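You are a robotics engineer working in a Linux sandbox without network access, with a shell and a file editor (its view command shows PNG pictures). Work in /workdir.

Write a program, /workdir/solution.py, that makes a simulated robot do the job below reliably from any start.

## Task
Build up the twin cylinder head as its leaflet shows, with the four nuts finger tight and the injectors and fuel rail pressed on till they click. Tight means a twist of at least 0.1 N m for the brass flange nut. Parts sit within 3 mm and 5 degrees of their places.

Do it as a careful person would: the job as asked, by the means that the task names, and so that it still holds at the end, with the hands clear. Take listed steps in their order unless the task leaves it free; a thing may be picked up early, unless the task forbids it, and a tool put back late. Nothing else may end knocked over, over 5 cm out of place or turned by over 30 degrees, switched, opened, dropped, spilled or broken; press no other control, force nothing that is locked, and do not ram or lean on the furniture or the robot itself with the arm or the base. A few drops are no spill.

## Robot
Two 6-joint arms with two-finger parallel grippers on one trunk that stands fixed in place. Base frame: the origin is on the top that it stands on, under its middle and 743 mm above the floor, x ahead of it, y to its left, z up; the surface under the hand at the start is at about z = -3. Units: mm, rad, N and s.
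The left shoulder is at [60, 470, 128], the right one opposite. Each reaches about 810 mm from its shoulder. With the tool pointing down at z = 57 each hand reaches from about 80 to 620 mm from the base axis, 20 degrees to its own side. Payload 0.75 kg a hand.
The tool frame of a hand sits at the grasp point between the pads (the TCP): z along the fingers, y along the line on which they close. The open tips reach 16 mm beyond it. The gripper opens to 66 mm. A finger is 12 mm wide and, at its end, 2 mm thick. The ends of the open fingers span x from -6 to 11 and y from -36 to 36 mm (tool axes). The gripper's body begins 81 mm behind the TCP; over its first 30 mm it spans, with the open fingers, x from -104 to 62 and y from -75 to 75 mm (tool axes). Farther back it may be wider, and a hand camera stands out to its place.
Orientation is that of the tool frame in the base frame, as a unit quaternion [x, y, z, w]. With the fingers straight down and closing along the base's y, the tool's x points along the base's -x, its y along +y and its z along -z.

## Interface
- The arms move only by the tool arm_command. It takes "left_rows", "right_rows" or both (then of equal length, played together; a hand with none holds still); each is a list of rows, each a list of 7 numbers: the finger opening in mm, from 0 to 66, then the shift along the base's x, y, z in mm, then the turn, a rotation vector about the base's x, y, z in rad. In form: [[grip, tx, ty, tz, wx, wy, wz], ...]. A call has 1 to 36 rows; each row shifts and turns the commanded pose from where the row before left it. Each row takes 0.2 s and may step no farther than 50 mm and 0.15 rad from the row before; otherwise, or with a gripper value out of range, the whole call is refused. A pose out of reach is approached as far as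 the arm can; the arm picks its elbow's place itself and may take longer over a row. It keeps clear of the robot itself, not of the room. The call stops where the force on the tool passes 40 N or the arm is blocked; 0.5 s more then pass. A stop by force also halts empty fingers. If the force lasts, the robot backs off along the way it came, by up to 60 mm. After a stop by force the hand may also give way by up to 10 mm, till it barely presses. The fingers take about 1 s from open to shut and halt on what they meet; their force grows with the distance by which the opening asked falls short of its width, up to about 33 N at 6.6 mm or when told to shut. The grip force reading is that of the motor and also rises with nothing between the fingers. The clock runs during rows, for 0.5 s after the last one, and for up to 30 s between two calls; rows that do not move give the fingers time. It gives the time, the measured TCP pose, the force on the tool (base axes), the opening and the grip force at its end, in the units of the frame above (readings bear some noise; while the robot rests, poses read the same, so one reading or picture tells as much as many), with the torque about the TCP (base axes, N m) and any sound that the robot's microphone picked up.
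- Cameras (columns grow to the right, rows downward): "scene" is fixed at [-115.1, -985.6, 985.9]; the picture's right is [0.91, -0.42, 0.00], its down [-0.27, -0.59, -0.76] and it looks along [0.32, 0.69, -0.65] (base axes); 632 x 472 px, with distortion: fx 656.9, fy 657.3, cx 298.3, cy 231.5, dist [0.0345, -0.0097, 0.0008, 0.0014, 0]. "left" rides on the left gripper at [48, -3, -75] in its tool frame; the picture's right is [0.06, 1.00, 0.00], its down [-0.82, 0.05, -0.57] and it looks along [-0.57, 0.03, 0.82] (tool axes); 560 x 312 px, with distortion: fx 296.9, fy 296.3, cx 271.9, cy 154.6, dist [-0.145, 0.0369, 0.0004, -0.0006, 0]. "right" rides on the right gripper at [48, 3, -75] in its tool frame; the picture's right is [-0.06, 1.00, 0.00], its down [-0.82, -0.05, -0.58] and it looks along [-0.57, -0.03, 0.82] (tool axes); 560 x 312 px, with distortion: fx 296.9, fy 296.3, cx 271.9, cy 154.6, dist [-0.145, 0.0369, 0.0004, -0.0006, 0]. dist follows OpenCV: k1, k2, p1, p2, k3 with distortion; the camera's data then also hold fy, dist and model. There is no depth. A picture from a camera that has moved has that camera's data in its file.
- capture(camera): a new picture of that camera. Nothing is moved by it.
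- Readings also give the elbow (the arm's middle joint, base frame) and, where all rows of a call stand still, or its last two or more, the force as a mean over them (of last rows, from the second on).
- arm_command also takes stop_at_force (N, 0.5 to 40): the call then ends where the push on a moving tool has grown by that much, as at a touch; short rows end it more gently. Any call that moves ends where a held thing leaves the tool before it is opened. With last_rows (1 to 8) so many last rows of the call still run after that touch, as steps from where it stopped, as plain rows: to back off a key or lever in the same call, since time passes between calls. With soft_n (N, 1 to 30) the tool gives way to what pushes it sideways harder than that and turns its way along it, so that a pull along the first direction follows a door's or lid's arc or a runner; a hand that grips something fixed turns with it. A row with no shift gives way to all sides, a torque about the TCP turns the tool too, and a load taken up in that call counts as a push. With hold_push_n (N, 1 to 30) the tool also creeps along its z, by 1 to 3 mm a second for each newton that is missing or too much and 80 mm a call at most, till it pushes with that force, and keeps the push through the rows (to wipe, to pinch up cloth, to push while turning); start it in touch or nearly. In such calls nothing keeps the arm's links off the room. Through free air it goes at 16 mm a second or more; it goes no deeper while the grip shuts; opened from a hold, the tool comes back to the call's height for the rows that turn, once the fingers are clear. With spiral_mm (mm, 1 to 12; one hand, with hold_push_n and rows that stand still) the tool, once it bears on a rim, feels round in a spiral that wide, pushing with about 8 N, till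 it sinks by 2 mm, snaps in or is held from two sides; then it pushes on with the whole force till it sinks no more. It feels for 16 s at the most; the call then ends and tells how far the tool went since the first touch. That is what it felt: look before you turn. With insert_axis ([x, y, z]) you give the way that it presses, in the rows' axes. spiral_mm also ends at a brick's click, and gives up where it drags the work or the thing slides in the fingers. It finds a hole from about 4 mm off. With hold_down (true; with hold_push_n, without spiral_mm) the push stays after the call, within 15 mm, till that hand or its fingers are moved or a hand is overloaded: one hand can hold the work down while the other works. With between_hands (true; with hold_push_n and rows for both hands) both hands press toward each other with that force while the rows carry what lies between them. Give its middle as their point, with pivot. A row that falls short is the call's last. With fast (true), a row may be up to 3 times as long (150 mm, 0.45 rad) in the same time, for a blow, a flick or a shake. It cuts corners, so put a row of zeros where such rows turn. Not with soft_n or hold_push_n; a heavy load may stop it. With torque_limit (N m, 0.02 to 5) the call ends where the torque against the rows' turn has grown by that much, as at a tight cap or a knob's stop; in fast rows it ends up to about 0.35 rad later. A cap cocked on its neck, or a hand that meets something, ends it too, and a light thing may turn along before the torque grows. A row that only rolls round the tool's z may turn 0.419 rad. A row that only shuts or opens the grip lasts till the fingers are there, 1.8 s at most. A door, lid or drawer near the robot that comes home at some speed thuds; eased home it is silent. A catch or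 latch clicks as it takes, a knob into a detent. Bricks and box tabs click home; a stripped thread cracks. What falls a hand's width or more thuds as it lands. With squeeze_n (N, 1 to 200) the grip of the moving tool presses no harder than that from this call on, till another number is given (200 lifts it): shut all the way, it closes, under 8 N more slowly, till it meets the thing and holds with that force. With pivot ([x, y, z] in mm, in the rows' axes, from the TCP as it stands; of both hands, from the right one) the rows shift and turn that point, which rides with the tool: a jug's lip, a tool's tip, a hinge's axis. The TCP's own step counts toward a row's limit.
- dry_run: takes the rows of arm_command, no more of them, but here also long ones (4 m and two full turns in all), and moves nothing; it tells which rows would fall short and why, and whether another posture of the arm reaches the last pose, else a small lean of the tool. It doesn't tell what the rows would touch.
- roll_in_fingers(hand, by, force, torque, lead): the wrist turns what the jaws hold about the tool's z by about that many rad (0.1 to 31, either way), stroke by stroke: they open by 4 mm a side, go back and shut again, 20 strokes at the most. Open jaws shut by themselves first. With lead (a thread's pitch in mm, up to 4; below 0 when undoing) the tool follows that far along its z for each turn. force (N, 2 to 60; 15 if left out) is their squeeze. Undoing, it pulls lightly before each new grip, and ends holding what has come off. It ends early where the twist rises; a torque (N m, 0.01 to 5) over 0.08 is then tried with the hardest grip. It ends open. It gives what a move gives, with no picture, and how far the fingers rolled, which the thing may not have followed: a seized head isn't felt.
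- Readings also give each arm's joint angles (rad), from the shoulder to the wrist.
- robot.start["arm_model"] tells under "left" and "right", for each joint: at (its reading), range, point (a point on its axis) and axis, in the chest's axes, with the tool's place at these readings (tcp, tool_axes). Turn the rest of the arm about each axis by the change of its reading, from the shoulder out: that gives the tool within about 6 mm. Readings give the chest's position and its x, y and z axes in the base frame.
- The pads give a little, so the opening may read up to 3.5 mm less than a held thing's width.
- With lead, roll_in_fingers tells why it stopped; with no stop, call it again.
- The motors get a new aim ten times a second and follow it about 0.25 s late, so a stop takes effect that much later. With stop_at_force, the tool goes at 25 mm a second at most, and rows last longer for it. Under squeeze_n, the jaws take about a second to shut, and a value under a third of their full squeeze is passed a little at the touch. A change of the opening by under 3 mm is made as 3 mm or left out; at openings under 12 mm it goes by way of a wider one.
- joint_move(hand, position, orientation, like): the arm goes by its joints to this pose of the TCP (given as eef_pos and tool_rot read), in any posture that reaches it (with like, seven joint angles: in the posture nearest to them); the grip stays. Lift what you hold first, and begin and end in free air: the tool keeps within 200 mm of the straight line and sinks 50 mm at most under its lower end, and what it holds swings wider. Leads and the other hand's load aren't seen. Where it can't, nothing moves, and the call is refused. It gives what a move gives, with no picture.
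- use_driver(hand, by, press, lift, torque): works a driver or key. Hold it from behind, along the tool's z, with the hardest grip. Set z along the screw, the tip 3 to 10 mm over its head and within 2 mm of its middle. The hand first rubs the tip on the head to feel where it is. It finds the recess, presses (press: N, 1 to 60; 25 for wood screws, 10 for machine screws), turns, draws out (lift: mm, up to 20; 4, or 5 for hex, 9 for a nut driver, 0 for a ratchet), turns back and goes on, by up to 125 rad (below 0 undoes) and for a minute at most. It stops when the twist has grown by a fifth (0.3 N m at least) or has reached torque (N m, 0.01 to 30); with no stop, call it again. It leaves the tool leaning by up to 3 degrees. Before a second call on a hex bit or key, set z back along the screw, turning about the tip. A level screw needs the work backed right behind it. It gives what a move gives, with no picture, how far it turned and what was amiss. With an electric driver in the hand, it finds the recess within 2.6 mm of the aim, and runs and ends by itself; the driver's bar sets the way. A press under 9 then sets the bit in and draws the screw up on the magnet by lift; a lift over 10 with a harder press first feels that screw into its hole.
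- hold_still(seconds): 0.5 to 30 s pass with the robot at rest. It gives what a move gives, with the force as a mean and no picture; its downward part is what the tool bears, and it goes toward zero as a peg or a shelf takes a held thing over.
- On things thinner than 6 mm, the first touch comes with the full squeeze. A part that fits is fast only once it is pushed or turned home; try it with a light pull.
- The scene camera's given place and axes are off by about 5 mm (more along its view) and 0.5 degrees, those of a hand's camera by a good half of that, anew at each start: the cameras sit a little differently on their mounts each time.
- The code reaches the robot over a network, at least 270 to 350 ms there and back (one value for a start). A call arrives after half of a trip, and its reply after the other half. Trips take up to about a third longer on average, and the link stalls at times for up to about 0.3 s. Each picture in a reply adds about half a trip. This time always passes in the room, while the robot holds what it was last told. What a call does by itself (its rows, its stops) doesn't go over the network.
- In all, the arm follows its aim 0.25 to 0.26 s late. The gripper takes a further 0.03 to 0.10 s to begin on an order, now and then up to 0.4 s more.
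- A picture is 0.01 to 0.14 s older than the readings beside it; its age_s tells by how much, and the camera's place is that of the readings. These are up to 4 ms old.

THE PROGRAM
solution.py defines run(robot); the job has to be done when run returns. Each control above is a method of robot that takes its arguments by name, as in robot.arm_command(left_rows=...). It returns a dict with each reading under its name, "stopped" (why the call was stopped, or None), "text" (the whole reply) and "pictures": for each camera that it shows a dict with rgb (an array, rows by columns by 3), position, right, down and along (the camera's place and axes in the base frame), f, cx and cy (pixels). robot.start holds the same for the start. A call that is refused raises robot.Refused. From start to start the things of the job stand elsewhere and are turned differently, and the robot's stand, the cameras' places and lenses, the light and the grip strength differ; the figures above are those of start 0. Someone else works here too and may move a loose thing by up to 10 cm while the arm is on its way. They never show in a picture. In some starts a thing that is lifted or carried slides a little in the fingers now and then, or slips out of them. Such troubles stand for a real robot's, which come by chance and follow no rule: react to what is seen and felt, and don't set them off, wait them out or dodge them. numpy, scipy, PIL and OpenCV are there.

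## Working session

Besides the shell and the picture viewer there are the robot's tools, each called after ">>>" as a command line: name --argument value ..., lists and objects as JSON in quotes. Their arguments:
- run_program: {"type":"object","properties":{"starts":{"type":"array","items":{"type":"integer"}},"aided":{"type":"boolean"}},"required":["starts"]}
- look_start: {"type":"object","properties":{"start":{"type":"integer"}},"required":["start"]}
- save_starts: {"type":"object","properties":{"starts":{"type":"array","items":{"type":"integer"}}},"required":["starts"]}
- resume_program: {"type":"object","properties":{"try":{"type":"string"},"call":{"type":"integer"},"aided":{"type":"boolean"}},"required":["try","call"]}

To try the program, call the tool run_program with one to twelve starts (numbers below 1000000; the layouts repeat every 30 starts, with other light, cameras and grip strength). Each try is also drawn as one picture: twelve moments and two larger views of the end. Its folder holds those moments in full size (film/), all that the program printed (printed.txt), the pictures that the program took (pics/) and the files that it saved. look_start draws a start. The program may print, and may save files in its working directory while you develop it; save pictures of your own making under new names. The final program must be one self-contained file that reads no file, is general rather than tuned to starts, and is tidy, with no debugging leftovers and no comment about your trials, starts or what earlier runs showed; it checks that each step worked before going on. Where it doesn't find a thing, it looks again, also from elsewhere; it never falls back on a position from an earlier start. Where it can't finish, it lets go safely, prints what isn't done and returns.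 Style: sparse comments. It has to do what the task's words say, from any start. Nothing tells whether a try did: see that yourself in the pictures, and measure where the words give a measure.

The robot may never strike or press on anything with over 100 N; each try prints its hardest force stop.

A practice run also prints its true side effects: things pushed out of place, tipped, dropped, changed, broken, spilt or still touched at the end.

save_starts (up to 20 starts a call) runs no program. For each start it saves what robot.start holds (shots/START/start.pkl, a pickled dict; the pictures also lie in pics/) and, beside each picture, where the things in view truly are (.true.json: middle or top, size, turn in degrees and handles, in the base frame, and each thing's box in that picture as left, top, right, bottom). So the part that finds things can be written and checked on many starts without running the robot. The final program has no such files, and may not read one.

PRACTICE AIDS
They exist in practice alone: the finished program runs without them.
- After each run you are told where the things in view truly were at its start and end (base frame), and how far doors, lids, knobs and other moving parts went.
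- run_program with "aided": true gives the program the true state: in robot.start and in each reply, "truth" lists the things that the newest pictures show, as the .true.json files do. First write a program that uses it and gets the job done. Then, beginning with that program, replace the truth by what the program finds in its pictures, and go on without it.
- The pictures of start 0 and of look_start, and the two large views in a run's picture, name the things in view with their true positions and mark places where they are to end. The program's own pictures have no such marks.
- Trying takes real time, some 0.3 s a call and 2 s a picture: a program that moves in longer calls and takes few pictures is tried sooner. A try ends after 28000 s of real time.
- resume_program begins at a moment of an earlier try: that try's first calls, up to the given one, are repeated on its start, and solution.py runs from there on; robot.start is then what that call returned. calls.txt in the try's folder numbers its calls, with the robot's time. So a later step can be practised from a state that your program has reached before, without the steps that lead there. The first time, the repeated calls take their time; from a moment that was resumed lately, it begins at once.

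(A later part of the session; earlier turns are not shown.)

>>> run_program --starts '[0,1,4,5,6,7,8,9,10,11,12,13]' --aided true

```text
start 0: the program ran to its end; ended at 223 s after 126 calls; force stops 0; side effects: none; picture: runs/014_start0/film.png
truly, at the start (base frame, mm): shimmed tappet middle [328.0, 348.0, 9.0], turned -4.0 degrees; shimmed tappet middle [476.0, 69.0, 9.0], turned 150.0 degrees; shimmed tappet middle [204.0, 48.0, 9.0], turned 57.0 degrees; shimmed tappet middle [554.0, -4.0, 9.0], turned 99.0 degrees; camshaft middle [310.0, 269.0, 18.0], turned 177.0 degrees; cam bearing cap middle [432.0, -459.0, 6.0], turned 152.0 degrees; cam bearing cap middle [507.0, -66.0, 6.0], turned 95.0 degrees; brass flange nut middle [369.0, -331.0, 3.0], turned -41.0 degrees; brass flange nut middle [415.0, -243.0, 3.0], turned -48.0 degrees; brass flange nut middle [340.0, -208.0, 3.0], turned 121.0 degrees; brass flange nut middle [394.0, -284.0, 3.0], turned -56.0 degrees; port injector middle [83.0, -242.0, 6.0], turned -38.0 degrees; fuel rail middle [513.0, -175.0, 7.0], turned -32.0 degrees; long lead boot middle [293.0, 432.0, 7.0], turned 1.0 degrees; long lead boot middle [335.0, 441.0, 7.0], turned 1.0 degrees; long lead boot middle [251.0, 439.0, 7.0], turned 1.0 degrees
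truly, at the end (base frame, mm): shimmed tappet middle [328.0, 348.0, 9.0], turned -4.0 degrees; shimmed tappet middle [476.0, 69.0, 9.0], turned 150.0 degrees; shimmed tappet middle [204.0, 48.0, 9.0], turned 57.0 degrees; shimmed tappet middle [554.0, -4.0, 9.0], turned 99.0 degrees; camshaft middle [310.0, 269.0, 18.0], turned 177.0 degrees; cam bearing cap middle [432.0, -459.0, 6.0], turned 152.0 degrees; cam bearing cap middle [507.0, -66.0, 6.0], turned 95.0 degrees; brass flange nut middle [369.0, -331.0, 3.0], turned -41.0 degrees; brass flange nut middle [415.0, -243.0, 3.0], turned -48.0 degrees; brass flange nut middle [340.0, -208.0, 3.0], turned 121.0 degrees; brass flange nut middle [394.0, -284.0, 3.0], turned -56.0 degrees; port injector middle [83.0, -242.0, 6.0], turned -38.0 degrees; fuel rail middle [513.0, -175.0, 7.0], turned -32.0 degrees; long lead boot middle [335.0, 441.0, 7.0], turned 1.0 degrees; long lead boot middle [293.0, 432.0, 7.0], turned 1.0 degrees; long lead boot middle [251.0, 439.0, 7.0], turned 1.0 degrees

start 1: the program ran to its end; ended at 257 s after 143 calls; force stops 0; side effects: none; picture: runs/014_start1/film.png
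truly, at the start (base frame, mm): shimmed tappet middle [527.0, 321.0, 3.0], turned -158.0 degrees; shimmed tappet middle [200.0, 104.0, 3.0], turned -23.0 degrees; shimmed tappet middle [414.0, 484.0, 3.0], turned -172.0 degrees; shimmed tappet middle [473.0, 175.0, 3.0], turned -23.0 degrees; camshaft middle [396.0, 269.0, 28.0], turned 173.0 degrees; cam bearing cap middle [455.0, 112.0, 0.0], turned -152.0 degrees; cam bearing cap middle [262.0, -254.0, 0.0], turned -16.0 degrees; brass flange nut middle [313.0, -209.0, -3.0], turned 27.0 degrees; brass flange nut middle [359.0, -230.0, -3.0], turned -28.0 degrees; brass flange nut middle [246.0, -184.0, -3.0], turned -65.0 degrees; brass flange nut middle [109.0, 42.0, -3.0], turned 35.0 degrees; port injector middle [359.0, -167.0, 0.0], turned -104.0 degrees; port injector middle [484.0, -10.0, 0.0], turned 106.0 degrees; fuel rail middle [265.0, -348.0, 1.0], turned -12.0 degrees; cylinder head leaflet middle [647.0, 12.0, 133.0], turned -97.0 degrees
truly, at the end (base frame, mm): shimmed tappet middle [527.0, 321.0, 3.0], turned -158.0 degrees; shimmed tappet middle [200.0, 104.0, 3.0], turned -23.0 degrees; shimmed tappet middle [414.0, 484.0, 3.0], turned -172.0 degrees; shimmed tappet middle [473.0, 175.0, 3.0], turned -23.0 degrees; camshaft middle [396.0, 269.0, 28.0], turned 173.0 degrees; cam bearing cap middle [455.0, 112.0, 0.0], turned -152.0 degrees; cam bearing cap middle [262.0, -254.0, 0.0], turned -16.0 degrees; brass flange nut middle [313.0, -209.0, -3.0], turned 27.0 degrees; brass flange nut middle [359.0, -230.0, -3.0], turned -28.0 degrees; brass flange nut middle [246.0, -184.0, -3.0], turned -65.0 degrees; brass flange nut middle [109.0, 42.0, -3.0], turned 35.0 degrees; port injector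 middle [359.0, -167.0, 0.0], turned -104.0 degrees; port injector middle [484.0, -10.0, 0.0], turned 106.0 degrees; fuel rail middle [265.0, -348.0, 1.0], turned -12.0 degrees; long lead boot middle [323.0, 534.0, 1.0], turned -7.0 degrees; long lead boot middle [365.0, 537.0, 1.0], turned -7.0 degrees

start 4: the program ran to its end; ended at 211 s after 118 calls; force stops 0; side effects: none; picture: runs/014_start4/film.png
truly, at the start (base frame, mm): shimmed tappet middle [559.0, 231.0, 12.0], turned 135.0 degrees; shimmed tappet middle [129.0, 301.0, 12.0], turned 25.0 degrees; shimmed tappet middle [402.0, 343.0, 12.0], turned -84.0 degrees; shimmed tappet middle [267.0, 335.0, 12.0], turned 159.0 degrees; camshaft middle [279.0, 155.0, 22.0], turned 179.0 degrees; cam bearing cap middle [425.0, -12.0, 8.0], turned -139.0 degrees; cam bearing cap middle [227.0, -280.0, 8.0], turned -48.0 degrees; brass flange nut middle [181.0, -104.0, 5.0], turned -20.0 degrees; brass flange nut middle [570.0, -308.0, 5.0], turned 90.0 degrees; brass flange nut middle [135.0, -209.0, 5.0], turned 113.0 degrees; brass flange nut middle [436.0, 56.0, 5.0], turned -60.0 degrees; port injector middle [501.0, 143.0, 8.0], turned 157.0 degrees; port injector middle [345.0, -210.0, 8.0], turned 21.0 degrees; fuel rail middle [157.0, -160.0, 9.0], turned -4.0 degrees; cylinder head leaflet middle [634.0, -49.0, 138.0], turned -96.0 degrees
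truly, at the end (base frame, mm): shimmed tappet middle [559.0, 231.0, 12.0], turned 135.0 degrees; shimmed tappet middle [129.0, 301.0, 12.0], turned 25.0 degrees; shimmed tappet middle [402.0, 343.0, 12.0], turned -84.0 degrees; shimmed tappet middle [267.0, 335.0, 12.0], turned 159.0 degrees; camshaft middle [279.0, 155.0, 22.0], turned 179.0 degrees; cam bearing cap middle [425.0, -12.0, 8.0], turned -139.0 degrees; cam bearing cap middle [227.0, -280.0, 8.0], turned -48.0 degrees; brass flange nut middle [181.0, -104.0, 5.0], turned -20.0 degrees; brass flange nut middle [570.0, -308.0, 5.0], turned 90.0 degrees; brass flange nut middle [135.0, -209.0, 5.0], turned 113.0 degrees; brass flange nut middle [436.0, 56.0, 5.0], turned -60.0 degrees; port injector middle [501.0, 143.0, 8.0], turned 157.0 degrees; port injector middle [345.0, -210.0, 8.0], turned 21.0 degrees; fuel rail middle [157.0, -160.0, 9.0], turned -4.0 degrees; long lead boot middle [343.0, 472.0, 9.0], turned -6.0 degrees; long lead boot middle [300.0, 469.0, 9.0], turned -6.0 degrees

start 5: the program ran to its end; ended at 227 s after 132 calls; force stops 0; side effects: none; picture: runs/014_start5/film.png
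truly, at the start (base frame, mm): shimmed tappet middle [340.0, 359.0, 11.0], turned -15.0 degrees; shimmed tappet middle [596.0, 391.0, 11.0], turned 122.0 degrees; shimmed tappet middle [141.0, 110.0, 11.0], turned 55.0 degrees; shimmed tappet middle [657.0, 244.0, 11.0], turned 87.0 degrees; camshaft middle [491.0, 173.0, 21.0], turned 83.0 degrees; cam bearing cap middle [495.0, -21.0, 7.0], turned -62.0 degrees; cam bearing cap middle [383.0, -175.0, 7.0], turned 88.0 degrees; brass flange nut middle [112.0, -18.0, 4.0], turned -117.0 degrees; brass flange nut middle [241.0, -301.0, 4.0], turned -112.0 degrees; brass flange nut middle [430.0, -298.0, 4.0], turned 105.0 degrees; brass flange nut middle [520.0, -237.0, 4.0], turned -49.0 degrees; port injector middle [475.0, -127.0, 7.0], turned 69.0 degrees; port injector middle [318.0, -143.0, 7.0], turned -4.0 degrees; fuel rail middle [106.0, -201.0, 8.0], turned 75.0 degrees; cylinder head leaflet middle [656.0, -22.0, 127.0], turned -90.0 degrees
truly, at the end (base frame, mm): shimmed tappet middle [340.0, 359.0, 11.0], turned -15.0 degrees; shimmed tappet middle [596.0, 391.0, 11.0], turned 122.0 degrees; shimmed tappet middle [141.0, 110.0, 11.0], turned 55.0 degrees; camshaft middle [491.0, 173.0, 21.0], turned 83.0 degrees; cam bearing cap middle [495.0, -21.0, 7.0], turned -62.0 degrees; cam bearing cap middle [383.0, -175.0, 7.0], turned 88.0 degrees; brass flange nut middle [112.0, -18.0, 4.0], turned -117.0 degrees; brass flange nut middle [241.0, -301.0, 4.0], turned -112.0 degrees; brass flange nut middle [430.0, -298.0, 4.0], turned 105.0 degrees; brass flange nut middle [520.0, -237.0, 4.0], turned -49.0 degrees; port injector middle [475.0, -127.0, 7.0], turned 69.0 degrees; port injector middle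 [318.0, -143.0, 7.0], turned -4.0 degrees; fuel rail middle [106.0, -201.0, 8.0], turned 75.0 degrees; long lead boot middle [316.0, 526.0, 7.0], turned -1.0 degrees; long lead boot middle [274.0, 518.0, 7.0], turned -1.0 degrees; long lead boot middle [232.0, 526.0, 7.0], turned -1.0 degrees

start 6: the program ran to its end; ended at 237 s after 128 calls; force stops 0; side effects: none; picture: runs/014_start6/film.png
truly, at the start (base frame, mm): shimmed tappet middle [251.0, 286.0, 5.0], turned 1.0 degrees; shimmed tappet middle [462.0, 229.0, 5.0], turned -92.0 degrees; shimmed tappet middle [637.0, 233.0, 5.0], turned 144.0 degrees; shimmed tappet middle [404.0, 287.0, 5.0], turned 127.0 degrees; camshaft middle [194.0, 33.0, 15.0], turned -132.0 degrees; cam bearing cap middle [138.0, -358.0, 2.0], turned -140.0 degrees; cam bearing cap middle [232.0, -279.0, 2.0], turned -8.0 degrees; brass flange nut middle [130.0, -177.0, -1.0], turned 12.0 degrees; brass flange nut middle [319.0, -294.0, -1.0], turned 66.0 degrees; brass flange nut middle [327.0, -466.0, -1.0], turned 95.0 degrees; brass flange nut middle [369.0, -212.0, -1.0], turned -120.0 degrees; port injector middle [458.0, -89.0, 2.0], turned -132.0 degrees; port injector middle [487.0, -182.0, 2.0], turned -99.0 degrees; fuel rail middle [484.0, -438.0, 3.0], turned -167.0 degrees; cylinder head leaflet middle [664.0, -163.0, 122.0], turned -98.0 degrees; long lead boot middle [335.0, 424.0, 2.0], turned -6.0 degrees
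truly, at the end (base frame, mm): shimmed tappet middle [251.0, 286.0, 5.0], turned 1.0 degrees; shimmed tappet middle [462.0, 229.0, 5.0], turned -92.0 degrees; shimmed tappet middle [637.0, 233.0, 5.0], turned 144.0 degrees; shimmed tappet middle [404.0, 287.0, 5.0], turned 127.0 degrees; camshaft middle [194.0, 33.0, 15.0], turned -132.0 degrees; cam bearing cap middle [138.0, -358.0, 2.0], turned -140.0 degrees; cam bearing cap middle [232.0, -279.0, 2.0], turned -8.0 degrees; brass flange nut middle [130.0, -177.0, -1.0], turned 12.0 degrees; brass flange nut middle [319.0, -294.0, -1.0], turned 66.0 degrees; brass flange nut middle [327.0, -466.0, -1.0], turned 95.0 degrees; brass flange nut middle [369.0, -212.0, -1.0], turned -120.0 degrees; port injector middle [458.0, -89.0, 2.0], turned -132.0 degrees; port injector middle [487.0, -182.0, 2.0], turned -99.0 degrees; fuel rail middle [484.0, -438.0, 3.0], turned -167.0 degrees; long lead boot middle [335.0, 424.0, 2.0], turned -6.0 degrees; long lead boot middle [294.0, 436.0, 2.0], turned -6.0 degrees

start 7: the program ran to its end; ended at 200 s after 110 calls; force stops 0; side effects: none; picture: runs/014_start7/film.png
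truly, at the start (base frame, mm): shimmed tappet middle [160.0, 180.0, 6.0], turned -149.0 degrees; shimmed tappet middle [594.0, 338.0, 6.0], turned -62.0 degrees; shimmed tappet middle [519.0, 43.0, 6.0], turned 35.0 degrees; shimmed tappet middle [143.0, 296.0, 6.0], turned -88.0 degrees; camshaft middle [480.0, 295.0, 17.0], turned 83.0 degrees; cam bearing cap middle [487.0, -76.0, 2.0], turned 36.0 degrees; cam bearing cap middle [521.0, -163.0, 2.0], turned 8.0 degrees; brass flange nut middle [205.0, 50.0, -1.0], turned 75.0 degrees; brass flange nut middle [147.0, -18.0, -1.0], turned 34.0 degrees; brass flange nut middle [518.0, 129.0, -1.0], turned 165.0 degrees; brass flange nut middle [268.0, -259.0, -1.0], turned 100.0 degrees; port injector middle [132.0, -148.0, 2.0], turned -85.0 degrees; port injector middle [558.0, -257.0, 2.0], turned -50.0 degrees; fuel rail middle [210.0, -63.0, 4.0], turned -96.0 degrees; cylinder head leaflet middle [661.0, 73.0, 127.0], turned -88.0 degrees; long lead boot middle [256.0, 535.0, 2.0], turned 2.0 degrees
truly, at the end (base frame, mm): shimmed tappet middle [160.0, 180.0, 6.0], turned -149.0 degrees; shimmed tappet middle [594.0, 338.0, 6.0], turned -62.0 degrees; shimmed tappet middle [519.0, 43.0, 6.0], turned 35.0 degrees; shimmed tappet middle [143.0, 296.0, 6.0], turned -88.0 degrees; camshaft middle [480.0, 295.0, 17.0], turned 83.0 degrees; cam bearing cap middle [487.0, -76.0, 2.0], turned 36.0 degrees; brass flange nut middle [205.0, 50.0, -1.0], turned 75.0 degrees; brass flange nut middle [147.0, -18.0, -1.0], turned 34.0 degrees; brass flange nut middle [518.0, 129.0, -1.0], turned 165.0 degrees; port injector middle [132.0, -148.0, 2.0], turned -85.0 degrees; port injector middle [558.0, -257.0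, 2.0], turned -50.0 degrees; fuel rail middle [210.0, -63.0, 4.0], turned -96.0 degrees; long lead boot middle [298.0, 545.0, 2.0], turned 2.0 degrees; long lead boot middle [256.0, 535.0, 2.0], turned 2.0 degrees; long lead boot middle [214.0, 541.0, 2.0], turned 2.0 degrees

start 8: the program ran to its end; ended at 228 s after 129 calls; force stops 0; side effects: none; picture: runs/014_start8/film.png
truly, at the start (base frame, mm): shimmed tappet middle [470.0, -92.0, 5.0], turned -121.0 degrees; shimmed tappet middle [373.0, 268.0, 5.0], turned -86.0 degrees; shimmed tappet middle [144.0, 204.0, 5.0], turned -49.0 degrees; shimmed tappet middle [301.0, 259.0, 5.0], turned -80.0 degrees; camshaft middle [368.0, 90.0, 30.0], turned -176.0 degrees; cam bearing cap middle [360.0, -385.0, 1.0], turned -152.0 degrees; cam bearing cap middle [294.0, -459.0, 1.0], turned 9.0 degrees; brass flange nut middle [176.0, -60.0, -1.0], turned -148.0 degrees; brass flange nut middle [510.0, -171.0, -1.0], turned 147.0 degrees; brass flange nut middle [470.0, -281.0, -1.0], turned -172.0 degrees; brass flange nut middle [417.0, -320.0, -1.0], turned -81.0 degrees; port injector middle [264.0, -312.0, 1.0], turned -121.0 degrees; port injector middle [595.0, -329.0, 1.0], turned 85.0 degrees; fuel rail middle [473.0, -484.0, 3.0], turned 162.0 degrees; firing order chart middle [592.0, 602.0, 115.0], turned -86.0 degrees; long lead boot middle [287.0, 347.0, 2.0], turned 4.0 degrees
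truly, at the end (base frame, mm): shimmed tappet middle [470.0, -92.0, 5.0], turned -121.0 degrees; shimmed tappet middle [373.0, 268.0, 5.0], turned -86.0 degrees; shimmed tappet middle [144.0, 204.0, 5.0], turned -49.0 degrees; shimmed tappet middle [301.0, 259.0, 5.0], turned -80.0 degrees; camshaft middle [368.0, 90.0, 30.0], turned -176.0 degrees; cam bearing cap middle [307.0, -402.0, 1.0], turned -150.0 degrees; cam bearing cap middle [294.0, -459.0, 1.0], turned 9.0 degrees; brass flange nut middle [176.0, -60.0, -1.0], turned -148.0 degrees; brass flange nut middle [510.0, -171.0, -1.0], turned 147.0 degrees; brass flange nut middle [470.0, -281.0, -1.0], turned -172.0 degrees; brass flange nut middle [417.0, -320.0, -1.0], turned -81.0 degrees; port injector middle [264.0, -312.0, 1.0], turned -121.0 degrees; port injector middle [595.0, -329.0, 1.0], turned 85.0 degrees; fuel rail middle [473.0, -484.0, 3.0], turned 162.0 degrees; long lead boot middle [287.0, 347.0, 2.0], turned 4.0 degrees; long lead boot middle [245.0, 336.0, 2.0], turned 4.0 degrees

start 9: the program ran to its end; ended at 224 s after 130 calls; force stops 0; side effects: none; picture: runs/014_start9/film.png
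truly, at the start (base frame, mm): shimmed tappet middle [189.0, -60.0, 12.0], turned -46.0 degrees; shimmed tappet middle [509.0, 60.0, 12.0], turned -19.0 degrees; shimmed tappet middle [182.0, 23.0, 12.0], turned -47.0 degrees; shimmed tappet middle [420.0, 209.0, 12.0], turned -6.0 degrees; camshaft middle [382.0, 114.0, 37.0], turned -173.0 degrees; cam bearing cap middle [487.0, -542.0, 8.0], turned 139.0 degrees; cam bearing cap middle [492.0, -289.0, 8.0], turned -21.0 degrees; brass flange nut middle [525.0, -443.0, 5.0], turned 59.0 degrees; brass flange nut middle [565.0, -281.0, 5.0], turned -84.0 degrees; brass flange nut middle [468.0, -400.0, 5.0], turned 126.0 degrees; brass flange nut middle [331.0, -283.0, 5.0], turned -177.0 degrees; port injector middle [519.0, -161.0, 8.0], turned 30.0 degrees; port injector middle [359.0, -432.0, 8.0], turned -97.0 degrees; fuel rail middle [241.0, -286.0, 9.0], turned -33.0 degrees; firing order chart middle [583.0, 635.0, 136.0], turned -83.0 degrees; long lead boot middle [289.0, 367.0, 9.0], turned 7.0 degrees
truly, at the end (base frame, mm): shimmed tappet middle [189.0, -60.0, 12.0], turned -46.0 degrees; shimmed tappet middle [509.0, 60.0, 12.0], turned -19.0 degrees; shimmed tappet middle [182.0, 23.0, 12.0], turned -47.0 degrees; shimmed tappet middle [420.0, 209.0, 12.0], turned -6.0 degrees; camshaft middle [382.0, 114.0, 37.0], turned -173.0 degrees; cam bearing cap middle [487.0, -542.0, 8.0], turned 139.0 degrees; cam bearing cap middle [492.0, -289.0, 8.0], turned -21.0 degrees; brass flange nut middle [525.0, -443.0, 5.0], turned 59.0 degrees; brass flange nut middle [565.0, -281.0, 5.0], turned -84.0 degrees; brass flange nut middle [468.0, -400.0, 5.0], turned 126.0 degrees; brass flange nut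 middle [331.0, -283.0, 5.0], turned -177.0 degrees; port injector middle [519.0, -161.0, 8.0], turned 30.0 degrees; port injector middle [359.0, -432.0, 8.0], turned -97.0 degrees; fuel rail middle [241.0, -286.0, 9.0], turned -33.0 degrees; long lead boot middle [289.0, 367.0, 9.0], turned 7.0 degrees; firing order chart middle [583.0, 635.0, 136.0], turned -83.0 degrees

start 10: the program ran to its end; ended at 214 s after 118 calls; force stops 0; side effects: none; picture: runs/014_start10/film.png
truly, at the start (base frame, mm): shimmed tappet middle [199.0, 30.0, 7.0], turned -163.0 degrees; shimmed tappet middle [318.0, 236.0, 7.0], turned 168.0 degrees; shimmed tappet middle [196.0, 134.0, 7.0], turned -96.0 degrees; shimmed tappet middle [412.0, 311.0, 7.0], turned -163.0 degrees; camshaft middle [355.0, 111.0, 32.0], turned -174.0 degrees; cam bearing cap middle [220.0, -557.0, 4.0], turned 154.0 degrees; cam bearing cap middle [476.0, -45.0, 4.0], turned 22.0 degrees; brass flange nut middle [505.0, -294.0, 1.0], turned -22.0 degrees; brass flange nut middle [311.0, -276.0, 1.0], turned 80.0 degrees; brass flange nut middle [645.0, -333.0, 1.0], turned -167.0 degrees; brass flange nut middle [347.0, -467.0, 1.0], turned -142.0 degrees; port injector middle [438.0, -558.0, 4.0], turned -145.0 degrees; port injector middle [484.0, -423.0, 4.0], turned 11.0 degrees; fuel rail middle [467.0, -189.0, 5.0], turned -106.0 degrees; cylinder head leaflet middle [650.0, -70.0, 136.0], turned -85.0 degrees; long lead boot middle [222.0, 352.0, 5.0], turned 6.0 degrees
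truly, at the end (base frame, mm): shimmed tappet middle [199.0, 30.0, 7.0], turned -163.0 degrees; shimmed tappet middle [318.0, 236.0, 7.0], turned 168.0 degrees; shimmed tappet middle [196.0, 134.0, 7.0], turned -96.0 degrees; shimmed tappet middle [412.0, 311.0, 7.0], turned -163.0 degrees; camshaft middle [355.0, 111.0, 32.0], turned -174.0 degrees; cam bearing cap middle [220.0, -557.0, 4.0], turned 154.0 degrees; cam bearing cap middle [476.0, -45.0, 4.0], turned 22.0 degrees; brass flange nut middle [505.0, -294.0, 1.0], turned -22.0 degrees; brass flange nut middle [311.0, -276.0, 1.0], turned 80.0 degrees; brass flange nut middle [645.0, -333.0, 1.0], turned -167.0 degrees; brass flange nut middle [347.0, -467.0, 1.0], turned -142.0 degrees; port injector middle [393.0, -632.0, 4.0], turned -102.0 degrees; port injector middle [484.0, -423.0, 4.0], turned 11.0 degrees; fuel rail middle [467.0, -189.0, 5.0], turned -106.0 degrees; long lead boot middle [263.0, 364.0, 5.0], turned 6.0 degrees; long lead boot middle [222.0, 352.0, 5.0], turned 6.0 degrees

start 11: the program ran to its end; ended at 246 s after 148 calls; force stops 0; side effects: none; picture: runs/014_start11/film.png
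truly, at the start (base frame, mm): shimmed tappet middle [252.0, 204.0, 4.0], turned -168.0 degrees; shimmed tappet middle [187.0, 102.0, 4.0], turned -51.0 degrees; shimmed tappet middle [486.0, -5.0, 4.0], turned 81.0 degrees; shimmed tappet middle [513.0, -63.0, 4.0], turned 45.0 degrees; camshaft middle [385.0, 102.0, 31.0], turned -177.0 degrees; cam bearing cap middle [555.0, -443.0, 0.0], turned 109.0 degrees; cam bearing cap middle [480.0, -187.0, 0.0], turned -11.0 degrees; brass flange nut middle [348.0, -587.0, -3.0], turned -178.0 degrees; brass flange nut middle [484.0, -118.0, -3.0], turned 44.0 degrees; brass flange nut middle [475.0, -269.0, -3.0], turned -64.0 degrees; brass flange nut middle [167.0, -185.0, -3.0], turned 131.0 degrees; port injector middle [540.0, -171.0, 0.0], turned -97.0 degrees; port injector middle [454.0, -516.0, 0.0], turned -49.0 degrees; fuel rail middle [327.0, -406.0, 1.0], turned -174.0 degrees; long lead boot middle [304.0, 360.0, 0.0], turned 3.0 degrees; firing order chart middle [613.0, 612.0, 124.0], turned -87.0 degrees
truly, at the end (base frame, mm): shimmed tappet middle [252.0, 204.0, 4.0], turned -168.0 degrees; shimmed tappet middle [187.0, 102.0, 4.0], turned -51.0 degrees; shimmed tappet middle [486.0, -5.0, 4.0], turned 81.0 degrees; shimmed tappet middle [513.0, -63.0, 4.0], turned 45.0 degrees; camshaft middle [385.0, 102.0, 31.0], turned -177.0 degrees; cam bearing cap middle [555.0, -443.0, 0.0], turned 109.0 degrees; cam bearing cap middle [480.0, -187.0, 0.0], turned -11.0 degrees; brass flange nut middle [348.0, -587.0, -3.0], turned -178.0 degrees; brass flange nut middle [484.0, -118.0, -3.0], turned 44.0 degrees; brass flange nut middle [475.0, -269.0, -3.0], turned -64.0 degrees; brass flange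 nut middle [167.0, -185.0, -3.0], turned 131.0 degrees; port injector middle [540.0, -171.0, 0.0], turned -97.0 degrees; port injector middle [454.0, -516.0, 0.0], turned -49.0 degrees; fuel rail middle [327.0, -406.0, 1.0], turned -174.0 degrees; long lead boot middle [304.0, 360.0, 0.0], turned 3.0 degrees; long lead boot middle [263.0, 349.0, 0.0], turned 3.0 degrees

start 12: the program ran to its end; ended at 233 s after 135 calls; force stops 0; side effects: none; picture: runs/014_start12/film.png
truly, at the start (base frame, mm): shimmed tappet middle [319.0, 312.0, 8.0], turned -44.0 degrees; shimmed tappet middle [246.0, 346.0, 8.0], turned 11.0 degrees; shimmed tappet middle [476.0, -27.0, 8.0], turned 12.0 degrees; shimmed tappet middle [131.0, 144.0, 8.0], turned -149.0 degrees; camshaft middle [534.0, 342.0, 18.0], turned -87.0 degrees; cam bearing cap middle [258.0, -281.0, 4.0], turned 126.0 degrees; cam bearing cap middle [465.0, -139.0, 4.0], turned 168.0 degrees; brass flange nut middle [442.0, 93.0, 1.0], turned -28.0 degrees; brass flange nut middle [569.0, -381.0, 1.0], turned -136.0 degrees; brass flange nut middle [173.0, 23.0, 1.0], turned 61.0 degrees; brass flange nut middle [331.0, -339.0, 1.0], turned 148.0 degrees; port injector middle [571.0, -312.0, 4.0], turned 120.0 degrees; port injector middle [394.0, -371.0, 4.0], turned 3.0 degrees; fuel rail middle [409.0, -202.0, 5.0], turned 75.0 degrees; cylinder head leaflet middle [638.0, -17.0, 117.0], turned -93.0 degrees; long lead boot middle [293.0, 478.0, 4.0], turned -2.0 degrees
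truly, at the end (base frame, mm): shimmed tappet middle [319.0, 312.0, 8.0], turned -44.0 degrees; shimmed tappet middle [476.0, -27.0, 8.0], turned 12.0 degrees; shimmed tappet middle [131.0, 144.0, 8.0], turned -149.0 degrees; camshaft middle [534.0, 342.0, 18.0], turned -87.0 degrees; cam bearing cap middle [258.0, -281.0, 4.0], turned 126.0 degrees; cam bearing cap middle [465.0, -139.0, 4.0], turned 168.0 degrees; brass flange nut middle [442.0, 93.0, 1.0], turned -28.0 degrees; brass flange nut middle [569.0, -381.0, 1.0], turned -136.0 degrees; brass flange nut middle [173.0, 23.0, 1.0], turned 61.0 degrees; brass flange nut middle [331.0, -339.0, 1.0], turned 148.0 degrees; port injector middle [571.0, -312.0, 4.0], turned 120.0 degrees; port injector middle [394.0, -371.0, 4.0], turned 3.0 degrees; fuel rail middle [409.0, -202.0, 5.0], turned 75.0 degrees; long lead boot middle [335.0, 484.0, 4.0], turned -2.0 degrees; long lead boot middle [293.0, 478.0, 4.0], turned -2.0 degrees; long lead boot middle [251.0, 487.0, 4.0], turned -2.0 degrees

start 13: the program ran to its end; ended at 202 s after 112 calls; force stops 0; side effects: none; picture: runs/014_start13/film.png
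truly, at the start (base frame, mm): shimmed tappet middle [202.0, 210.0, 4.0], turned -49.0 degrees; shimmed tappet middle [87.0, -78.0, 4.0], turned 64.0 degrees; shimmed tappet middle [191.0, 85.0, 4.0], turned -151.0 degrees; shimmed tappet middle [163.0, 28.0, 4.0], turned 30.0 degrees; camshaft middle [474.0, 125.0, 13.0], turned 91.0 degrees; cam bearing cap middle [450.0, -293.0, 0.0], turned 136.0 degrees; cam bearing cap middle [226.0, -298.0, 0.0], turned -80.0 degrees; brass flange nut middle [508.0, -436.0, -3.0], turned -91.0 degrees; brass flange nut middle [221.0, -411.0, -3.0], turned -111.0 degrees; brass flange nut middle [155.0, -86.0, -3.0], turned -33.0 degrees; brass flange nut middle [353.0, -378.0, -3.0], turned 132.0 degrees; port injector middle [114.0, -314.0, 0.0], turned 117.0 degrees; port injector middle [210.0, -215.0, 0.0], turned -19.0 degrees; fuel rail middle [388.0, -498.0, 1.0], turned -92.0 degrees; long lead boot middle [264.0, 328.0, 2.0], turned 0.0 degrees; long lead boot middle [306.0, 336.0, 2.0], turned 0.0 degrees
truly, at the end (base frame, mm): shimmed tappet middle [202.0, 210.0, 4.0], turned -49.0 degrees; shimmed tappet middle [87.0, -78.0, 4.0], turned 64.0 degrees; shimmed tappet middle [191.0, 85.0, 4.0], turned -151.0 degrees; shimmed tappet middle [163.0, 28.0, 4.0], turned 30.0 degrees; camshaft middle [474.0, 125.0, 13.0], turned 91.0 degrees; cam bearing cap middle [450.0, -293.0, 0.0], turned 136.0 degrees; cam bearing cap middle [226.0, -298.0, 0.0], turned -80.0 degrees; brass flange nut middle [508.0, -436.0, -3.0], turned -91.0 degrees; brass flange nut middle [221.0, -411.0, -3.0], turned -111.0 degrees; brass flange nut middle [155.0, -86.0, -3.0], turned -33.0 degrees; brass flange nut middle [353.0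, -378.0, -3.0], turned 132.0 degrees; port injector middle [114.0, -314.0, 0.0], turned 117.0 degrees; port injector middle [210.0, -215.0, 0.0], turned -19.0 degrees; fuel rail middle [388.0, -498.0, 1.0], turned -92.0 degrees; long lead boot middle [306.0, 336.0, 2.0], turned 0.0 degrees; long lead boot middle [264.0, 328.0, 2.0], turned 0.0 degrees
```

>>> run_program --starts '[14,15,16,17,18,19,20,21]' --aided true

```text
start 14: the program ran to its end; ended at 227 s after 133 calls; force stops 0; side effects: none; picture: runs/015_start14/film.png
truly, at the start (base frame, mm): shimmed tappet middle [279.0, 239.0, 11.0], turned 121.0 degrees; shimmed tappet middle [293.0, 173.0, 11.0], turned -74.0 degrees; shimmed tappet middle [466.0, -15.0, 11.0], turned 69.0 degrees; shimmed tappet middle [451.0, -119.0, 11.0], turned -167.0 degrees; camshaft middle [292.0, 37.0, 21.0], turned 0.0 degrees; cam bearing cap middle [132.0, -230.0, 8.0], turned 109.0 degrees; cam bearing cap middle [484.0, -253.0, 8.0], turned 38.0 degrees; brass flange nut middle [520.0, -368.0, 5.0], turned -44.0 degrees; brass flange nut middle [246.0, -402.0, 5.0], turned 135.0 degrees; brass flange nut middle [543.0, -460.0, 5.0], turned -59.0 degrees; brass flange nut middle [285.0, -483.0, 5.0], turned 155.0 degrees; port injector middle [508.0, -170.0, 8.0], turned -175.0 degrees; port injector middle [363.0, -365.0, 8.0], turned 51.0 degrees; fuel rail middle [284.0, -590.0, 9.0], turned 55.0 degrees; long lead boot middle [303.0, 358.0, 9.0], turned 2.0 degrees; firing order chart middle [617.0, 602.0, 124.0], turned -88.0 degrees
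truly, at the end (base frame, mm): shimmed tappet middle [279.0, 239.0, 11.0], turned 121.0 degrees; shimmed tappet middle [293.0, 173.0, 11.0], turned -74.0 degrees; shimmed tappet middle [466.0, -15.0, 11.0], turned 69.0 degrees; shimmed tappet middle [451.0, -119.0, 11.0], turned -167.0 degrees; camshaft middle [292.0, 37.0, 21.0], turned 0.0 degrees; cam bearing cap middle [132.0, -230.0, 8.0], turned 109.0 degrees; cam bearing cap middle [484.0, -253.0, 8.0], turned 38.0 degrees; brass flange nut middle [520.0, -368.0, 5.0], turned -44.0 degrees; brass flange nut middle [246.0, -402.0, 5.0], turned 135.0 degrees; brass flange nut middle [543.0, -460.0, 5.0], turned -59.0 degrees; brass flange nut middle [285.0, -483.0, 5.0], turned 155.0 degrees; port injector middle [508.0, -170.0, 8.0], turned -175.0 degrees; port injector middle [363.0, -365.0, 8.0], turned 51.0 degrees; fuel rail middle [284.0, -590.0, 9.0], turned 55.0 degrees; long lead boot middle [303.0, 358.0, 9.0], turned 2.0 degrees; long lead boot middle [261.0, 349.0, 9.0], turned 2.0 degrees

start 15: the program ran to its end; ended at 228 s after 130 calls; force stops 0; side effects: none; picture: runs/015_start15/film.png
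truly, at the start (base frame, mm): shimmed tappet middle [394.0, 216.0, 6.0], turned 155.0 degrees; shimmed tappet middle [198.0, -109.0, 6.0], turned -97.0 degrees; shimmed tappet middle [363.0, 274.0, 6.0], turned 147.0 degrees; shimmed tappet middle [474.0, -58.0, 6.0], turned -10.0 degrees; camshaft middle [298.0, 38.0, 19.0], turned -156.0 degrees; cam bearing cap middle [421.0, -348.0, 2.0], turned -137.0 degrees; cam bearing cap middle [451.0, -507.0, 2.0], turned -173.0 degrees; brass flange nut middle [193.0, -461.0, -1.0], turned -105.0 degrees; brass flange nut middle [278.0, -362.0, -1.0], turned -26.0 degrees; brass flange nut middle [200.0, -410.0, -1.0], turned 98.0 degrees; brass flange nut middle [461.0, -213.0, -1.0], turned 86.0 degrees; port injector middle [528.0, -485.0, 2.0], turned 64.0 degrees; port injector middle [473.0, -147.0, 2.0], turned -78.0 degrees; fuel rail middle [548.0, -249.0, 3.0], turned -97.0 degrees; long lead boot middle [296.0, 347.0, 3.0], turned 4.0 degrees; firing order chart middle [602.0, 602.0, 125.0], turned -86.0 degrees
truly, at the end (base frame, mm): shimmed tappet middle [394.0, 216.0, 6.0], turned 155.0 degrees; shimmed tappet middle [198.0, -109.0, 6.0], turned -97.0 degrees; shimmed tappet middle [363.0, 274.0, 6.0], turned 147.0 degrees; shimmed tappet middle [474.0, -58.0, 6.0], turned -10.0 degrees; camshaft middle [298.0, 38.0, 19.0], turned -156.0 degrees; cam bearing cap middle [421.0, -348.0, 2.0], turned -137.0 degrees; cam bearing cap middle [451.0, -507.0, 2.0], turned -173.0 degrees; brass flange nut middle [193.0, -461.0, -1.0], turned -105.0 degrees; brass flange nut middle [278.0, -362.0, -1.0], turned -26.0 degrees; brass flange nut middle [200.0, -410.0, -1.0], turned 98.0 degrees; brass flange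 nut middle [461.0, -213.0, -1.0], turned 86.0 degrees; port injector middle [528.0, -485.0, 2.0], turned 64.0 degrees; port injector middle [473.0, -147.0, 2.0], turned -78.0 degrees; fuel rail middle [548.0, -249.0, 3.0], turned -97.0 degrees; long lead boot middle [296.0, 347.0, 3.0], turned 4.0 degrees; long lead boot middle [255.0, 336.0, 3.0], turned 4.0 degrees

start 16: the program ran to its end; ended at 217 s after 123 calls; force stops 0; side effects: none; picture: runs/015_start16/film.png
truly, at the start (base frame, mm): shimmed tappet middle [179.0, 229.0, 13.0], turned -128.0 degrees; shimmed tappet middle [551.0, 373.0, 13.0], turned 18.0 degrees; shimmed tappet middle [521.0, 112.0, 13.0], turned -112.0 degrees; shimmed tappet middle [403.0, 399.0, 13.0], turned 3.0 degrees; camshaft middle [410.0, 270.0, 41.0], turned 179.0 degrees; cam bearing cap middle [401.0, -117.0, 9.0], turned -78.0 degrees; cam bearing cap middle [381.0, -215.0, 9.0], turned 163.0 degrees; brass flange nut middle [609.0, -202.0, 6.0], turned -77.0 degrees; brass flange nut middle [160.0, -213.0, 6.0], turned 163.0 degrees; brass flange nut middle [246.0, -256.0, 6.0], turned -99.0 degrees; brass flange nut middle [204.0, 65.0, 6.0], turned 31.0 degrees; port injector middle [77.0, -62.0, 9.0], turned 98.0 degrees; port injector middle [96.0, -283.0, 9.0], turned -177.0 degrees; fuel rail middle [432.0, -388.0, 10.0], turned 17.0 degrees; cylinder head leaflet middle [672.0, 89.0, 136.0], turned -94.0 degrees
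truly, at the end (base frame, mm): shimmed tappet middle [179.0, 229.0, 13.0], turned -128.0 degrees; shimmed tappet middle [551.0, 373.0, 13.0], turned 18.0 degrees; shimmed tappet middle [521.0, 112.0, 13.0], turned -112.0 degrees; shimmed tappet middle [403.0, 399.0, 13.0], turned 3.0 degrees; camshaft middle [410.0, 270.0, 41.0], turned 179.0 degrees; cam bearing cap middle [401.0, -117.0, 9.0], turned -78.0 degrees; cam bearing cap middle [381.0, -215.0, 9.0], turned 163.0 degrees; brass flange nut middle [609.0, -202.0, 6.0], turned -77.0 degrees; brass flange nut middle [160.0, -213.0, 6.0], turned 163.0 degrees; brass flange nut middle [246.0, -256.0, 6.0], turned -99.0 degrees; brass flange nut middle [204.0, 65.0, 6.0], turned 31.0 degrees; port injector middle [77.0, -62.0, 9.0], turned 98.0 degrees; port injector middle [96.0, -283.0, 9.0], turned -177.0 degrees; fuel rail middle [432.0, -388.0, 10.0], turned 17.0 degrees; long lead boot middle [307.0, 526.0, 9.0], turned -1.0 degrees; long lead boot middle [349.0, 533.0, 9.0], turned -1.0 degrees

start 17: the program ran to its end; ended at 235 s after 128 calls; force stops 0; side effects: none; picture: runs/015_start17/film.png
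truly, at the start (base frame, mm): shimmed tappet middle [452.0, 95.0, 11.0], turned 86.0 degrees; shimmed tappet middle [395.0, 382.0, 11.0], turned -98.0 degrees; shimmed tappet middle [399.0, 87.0, 11.0], turned 97.0 degrees; shimmed tappet middle [165.0, 288.0, 11.0], turned -3.0 degrees; camshaft middle [360.0, 170.0, 35.0], turned 177.0 degrees; cam bearing cap middle [455.0, -210.0, 7.0], turned -65.0 degrees; brass flange nut middle [99.0, -44.0, 5.0], turned 139.0 degrees; brass flange nut middle [190.0, 29.0, 5.0], turned -29.0 degrees; brass flange nut middle [277.0, -230.0, 5.0], turned 144.0 degrees; brass flange nut middle [280.0, -471.0, 5.0], turned 168.0 degrees; port injector middle [391.0, -51.0, 7.0], turned -13.0 degrees; port injector middle [345.0, -241.0, 7.0], turned 29.0 degrees; fuel rail middle [371.0, -512.0, 8.0], turned 121.0 degrees; cylinder head leaflet middle [626.0, -72.0, 130.0], turned -93.0 degrees
truly, at the end (base frame, mm): shimmed tappet middle [452.0, 95.0, 11.0], turned 86.0 degrees; shimmed tappet middle [395.0, 382.0, 11.0], turned -98.0 degrees; shimmed tappet middle [399.0, 87.0, 11.0], turned 97.0 degrees; shimmed tappet middle [165.0, 288.0, 11.0], turned -3.0 degrees; camshaft middle [360.0, 170.0, 35.0], turned 177.0 degrees; cam bearing cap middle [220.0, -326.0, 7.0], turned -29.0 degrees; cam bearing cap middle [455.0, -210.0, 7.0], turned -65.0 degrees; brass flange nut middle [99.0, -44.0, 5.0], turned 139.0 degrees; brass flange nut middle [190.0, 29.0, 5.0], turned -29.0 degrees; brass flange nut middle [280.0, -471.0, 5.0], turned 168.0 degrees; port injector middle [391.0, -51.0, 7.0], turned -13.0 degrees; port injector middle [345.0, -241.0, 7.0], turned 29.0 degrees; fuel rail middle [371.0, -512.0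, 8.0], turned 121.0 degrees; long lead boot middle [313.0, 435.0, 9.0], turned -3.0 degrees; long lead boot middle [271.0, 430.0, 9.0], turned -3.0 degrees; long lead boot middle [229.0, 440.0, 9.0], turned -3.0 degrees

start 18: the program ran to its end; ended at 184 s after 101 calls; force stops 0; side effects: none; picture: runs/015_start18/film.png
truly, at the start (base frame, mm): shimmed tappet middle [404.0, 292.0, 10.0], turned -121.0 degrees; shimmed tappet middle [545.0, 49.0, 10.0], turned 82.0 degrees; shimmed tappet middle [193.0, 209.0, 10.0], turned 149.0 degrees; shimmed tappet middle [472.0, 359.0, 10.0], turned 145.0 degrees; camshaft middle [402.0, 215.0, 35.0], turned 180.0 degrees; cam bearing cap middle [494.0, -100.0, 7.0], turned -110.0 degrees; cam bearing cap middle [471.0, 22.0, 7.0], turned -73.0 degrees; brass flange nut middle [219.0, 5.0, 4.0], turned -155.0 degrees; brass flange nut middle [443.0, -384.0, 4.0], turned -172.0 degrees; brass flange nut middle [155.0, -39.0, 4.0], turned 127.0 degrees; port injector middle [264.0, -154.0, 7.0], turned 90.0 degrees; port injector middle [546.0, -219.0, 7.0], turned 41.0 degrees; fuel rail middle [430.0, -292.0, 8.0], turned -92.0 degrees; cylinder head leaflet middle [684.0, -20.0, 129.0], turned -89.0 degrees; long lead boot middle [298.0, 469.0, 8.0], turned 0.0 degrees; long lead boot middle [340.0, 477.0, 8.0], turned 0.0 degrees
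truly, at the end (base frame, mm): shimmed tappet middle [404.0, 292.0, 10.0], turned -121.0 degrees; shimmed tappet middle [545.0, 49.0, 10.0], turned 82.0 degrees; shimmed tappet middle [193.0, 209.0, 10.0], turned 149.0 degrees; shimmed tappet middle [472.0, 359.0, 10.0], turned 145.0 degrees; camshaft middle [402.0, 215.0, 35.0], turned 180.0 degrees; cam bearing cap middle [494.0, -100.0, 7.0], turned -110.0 degrees; cam bearing cap middle [471.0, 22.0, 7.0], turned -73.0 degrees; brass flange nut middle [184.0, -351.0, 4.0], turned 151.0 degrees; brass flange nut middle [219.0, 5.0, 4.0], turned -155.0 degrees; brass flange nut middle [443.0, -384.0, 4.0], turned -172.0 degrees; brass flange nut middle [155.0, -39.0, 4.0], turned 127.0 degrees; port injector middle [546.0, -219.0, 7.0], turned 41.0 degrees; fuel rail middle [430.0, -292.0, 8.0], turned -92.0 degrees; long lead boot middle [340.0, 477.0, 8.0], turned 0.0 degrees; long lead boot middle [298.0, 469.0, 8.0], turned 0.0 degrees; long lead boot middle [256.0, 477.0, 8.0], turned 0.0 degrees

start 19: the program ran to its end; ended at 210 s after 117 calls; force stops 0; side effects: none; picture: runs/015_start19/film.png
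truly, at the start (base frame, mm): shimmed tappet middle [192.0, 263.0, 5.0], turned -131.0 degrees; shimmed tappet middle [103.0, 196.0, 5.0], turned 80.0 degrees; shimmed tappet middle [279.0, 417.0, 5.0], turned 126.0 degrees; shimmed tappet middle [298.0, 335.0, 5.0], turned -111.0 degrees; camshaft middle [402.0, 348.0, 18.0], turned 88.0 degrees; cam bearing cap middle [503.0, -178.0, 2.0], turned 32.0 degrees; cam bearing cap middle [164.0, -253.0, 2.0], turned 108.0 degrees; brass flange nut middle [233.0, -220.0, -1.0], turned -29.0 degrees; brass flange nut middle [189.0, -316.0, -1.0], turned 86.0 degrees; brass flange nut middle [222.0, -456.0, -1.0], turned -68.0 degrees; brass flange nut middle [360.0, -372.0, -1.0], turned 29.0 degrees; port injector middle [182.0, -379.0, 2.0], turned -135.0 degrees; port injector middle [381.0, -130.0, 3.0], turned 73.0 degrees; fuel rail middle [479.0, -353.0, 3.0], turned -42.0 degrees; cylinder head leaflet middle [626.0, 83.0, 119.0], turned -88.0 degrees
truly, at the end (base frame, mm): shimmed tappet middle [103.0, 196.0, 5.0], turned 80.0 degrees; shimmed tappet middle [279.0, 417.0, 5.0], turned 126.0 degrees; shimmed tappet middle [298.0, 335.0, 5.0], turned -111.0 degrees; camshaft middle [402.0, 348.0, 18.0], turned 88.0 degrees; cam bearing cap middle [503.0, -178.0, 2.0], turned 32.0 degrees; cam bearing cap middle [164.0, -253.0, 2.0], turned 108.0 degrees; brass flange nut middle [233.0, -220.0, -1.0], turned -29.0 degrees; brass flange nut middle [189.0, -316.0, -1.0], turned 86.0 degrees; brass flange nut middle [222.0, -456.0, -1.0], turned -68.0 degrees; brass flange nut middle [360.0, -372.0, -1.0], turned 29.0 degrees; port injector middle [182.0, -379.0, 2.0], turned -135.0 degrees; port injector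 middle [381.0, -130.0, 3.0], turned 73.0 degrees; fuel rail middle [479.0, -353.0, 3.0], turned -42.0 degrees; long lead boot middle [322.0, 502.0, 3.0], turned -3.0 degrees; long lead boot middle [279.0, 496.0, 3.0], turned -3.0 degrees; long lead boot middle [238.0, 506.0, 3.0], turned -3.0 degrees

start 20: the program ran to its end; ended at 222 s after 126 calls; force stops 0; side effects: none; picture: runs/015_start20/film.png
truly, at the start (base frame, mm): shimmed tappet middle [469.0, 337.0, 4.0], turned -107.0 degrees; shimmed tappet middle [520.0, 104.0, 4.0], turned -16.0 degrees; shimmed tappet middle [233.0, 313.0, 4.0], turned -96.0 degrees; shimmed tappet middle [594.0, 228.0, 4.0], turned 113.0 degrees; camshaft middle [341.0, 205.0, 31.0], turned -175.0 degrees; cam bearing cap middle [141.0, -1.0, 0.0], turned 53.0 degrees; cam bearing cap middle [82.0, -151.0, 0.0], turned -22.0 degrees; brass flange nut middle [391.0, -354.0, -3.0], turned -98.0 degrees; brass flange nut middle [403.0, -271.0, -3.0], turned 94.0 degrees; brass flange nut middle [131.0, -107.0, -3.0], turned -75.0 degrees; brass flange nut middle [327.0, -245.0, -3.0], turned 143.0 degrees; port injector middle [451.0, -60.0, 0.0], turned -35.0 degrees; port injector middle [627.0, -302.0, 0.0], turned -99.0 degrees; fuel rail middle [205.0, -323.0, 1.0], turned -174.0 degrees; cylinder head leaflet middle [673.0, -47.0, 119.0], turned -93.0 degrees; long lead boot middle [310.0, 451.0, 0.0], turned -4.0 degrees
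truly, at the end (base frame, mm): shimmed tappet middle [469.0, 337.0, 4.0], turned -107.0 degrees; shimmed tappet middle [520.0, 104.0, 4.0], turned -16.0 degrees; shimmed tappet middle [233.0, 313.0, 4.0], turned -96.0 degrees; shimmed tappet middle [594.0, 228.0, 4.0], turned 113.0 degrees; camshaft middle [341.0, 205.0, 31.0], turned -175.0 degrees; cam bearing cap middle [141.0, -1.0, 0.0], turned 53.0 degrees; cam bearing cap middle [82.0, -151.0, 0.0], turned -22.0 degrees; brass flange nut middle [391.0, -354.0, -3.0], turned -98.0 degrees; brass flange nut middle [403.0, -271.0, -3.0], turned 94.0 degrees; brass flange nut middle [131.0, -107.0, -3.0], turned -75.0 degrees; brass flange nut middle [327.0, -245.0, -3.0], turned 143.0 degrees; port injector middle [451.0, -60.0, 0.0], turned -35.0 degrees; port injector middle [627.0, -302.0, 0.0], turned -99.0 degrees; fuel rail middle [205.0, -323.0, 1.0], turned -174.0 degrees; long lead boot middle [353.0, 457.0, 0.0], turned -4.0 degrees; long lead boot middle [310.0, 451.0, 0.0], turned -4.0 degrees

start 21: the program ran to its end; ended at 204 s after 109 calls; force stops 0; side effects: none; picture: runs/015_start21/film.png
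truly, at the start (base frame, mm): shimmed tappet middle [489.0, 469.0, 11.0], turned 82.0 degrees; shimmed tappet middle [362.0, 325.0, 11.0], turned 94.0 degrees; shimmed tappet middle [537.0, 144.0, 11.0], turned 154.0 degrees; shimmed tappet middle [703.0, 271.0, 11.0], turned 134.0 degrees; camshaft middle [455.0, 293.0, 23.0], turned -82.0 degrees; cam bearing cap middle [470.0, 70.0, 7.0], turned -168.0 degrees; cam bearing cap middle [514.0, -22.0, 7.0], turned -25.0 degrees; brass flange nut middle [131.0, -168.0, 4.0], turned 50.0 degrees; brass flange nut middle [453.0, -125.0, 4.0], turned -125.0 degrees; brass flange nut middle [423.0, -186.0, 4.0], turned 28.0 degrees; brass flange nut middle [174.0, -244.0, 4.0], turned 108.0 degrees; port injector middle [514.0, -235.0, 7.0], turned -59.0 degrees; port injector middle [254.0, -271.0, 7.0], turned -4.0 degrees; fuel rail middle [226.0, -85.0, 8.0], turned -22.0 degrees; cylinder head leaflet middle [684.0, 3.0, 136.0], turned -96.0 degrees
truly, at the end (base frame, mm): shimmed tappet middle [489.0, 469.0, 11.0], turned 82.0 degrees; shimmed tappet middle [362.0, 325.0, 11.0], turned 94.0 degrees; shimmed tappet middle [537.0, 144.0, 11.0], turned 154.0 degrees; shimmed tappet middle [703.0, 271.0, 11.0], turned 134.0 degrees; camshaft middle [455.0, 293.0, 23.0], turned -82.0 degrees; cam bearing cap middle [470.0, 70.0, 7.0], turned -168.0 degrees; cam bearing cap middle [514.0, -22.0, 7.0], turned -25.0 degrees; brass flange nut middle [131.0, -168.0, 4.0], turned 50.0 degrees; brass flange nut middle [453.0, -125.0, 4.0], turned -125.0 degrees; brass flange nut middle [423.0, -186.0, 4.0], turned 28.0 degrees; brass flange nut middle [174.0, -244.0, 4.0], turned 108.0 degrees; port injector middle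 [514.0, -235.0, 7.0], turned -59.0 degrees; port injector middle [254.0, -271.0, 7.0], turned -4.0 degrees; fuel rail middle [226.0, -85.0, 8.0], turned -22.0 degrees; long lead boot middle [352.0, 520.0, 8.0], turned -6.0 degrees; long lead boot middle [312.0, 533.0, 8.0], turned -6.0 degrees
```

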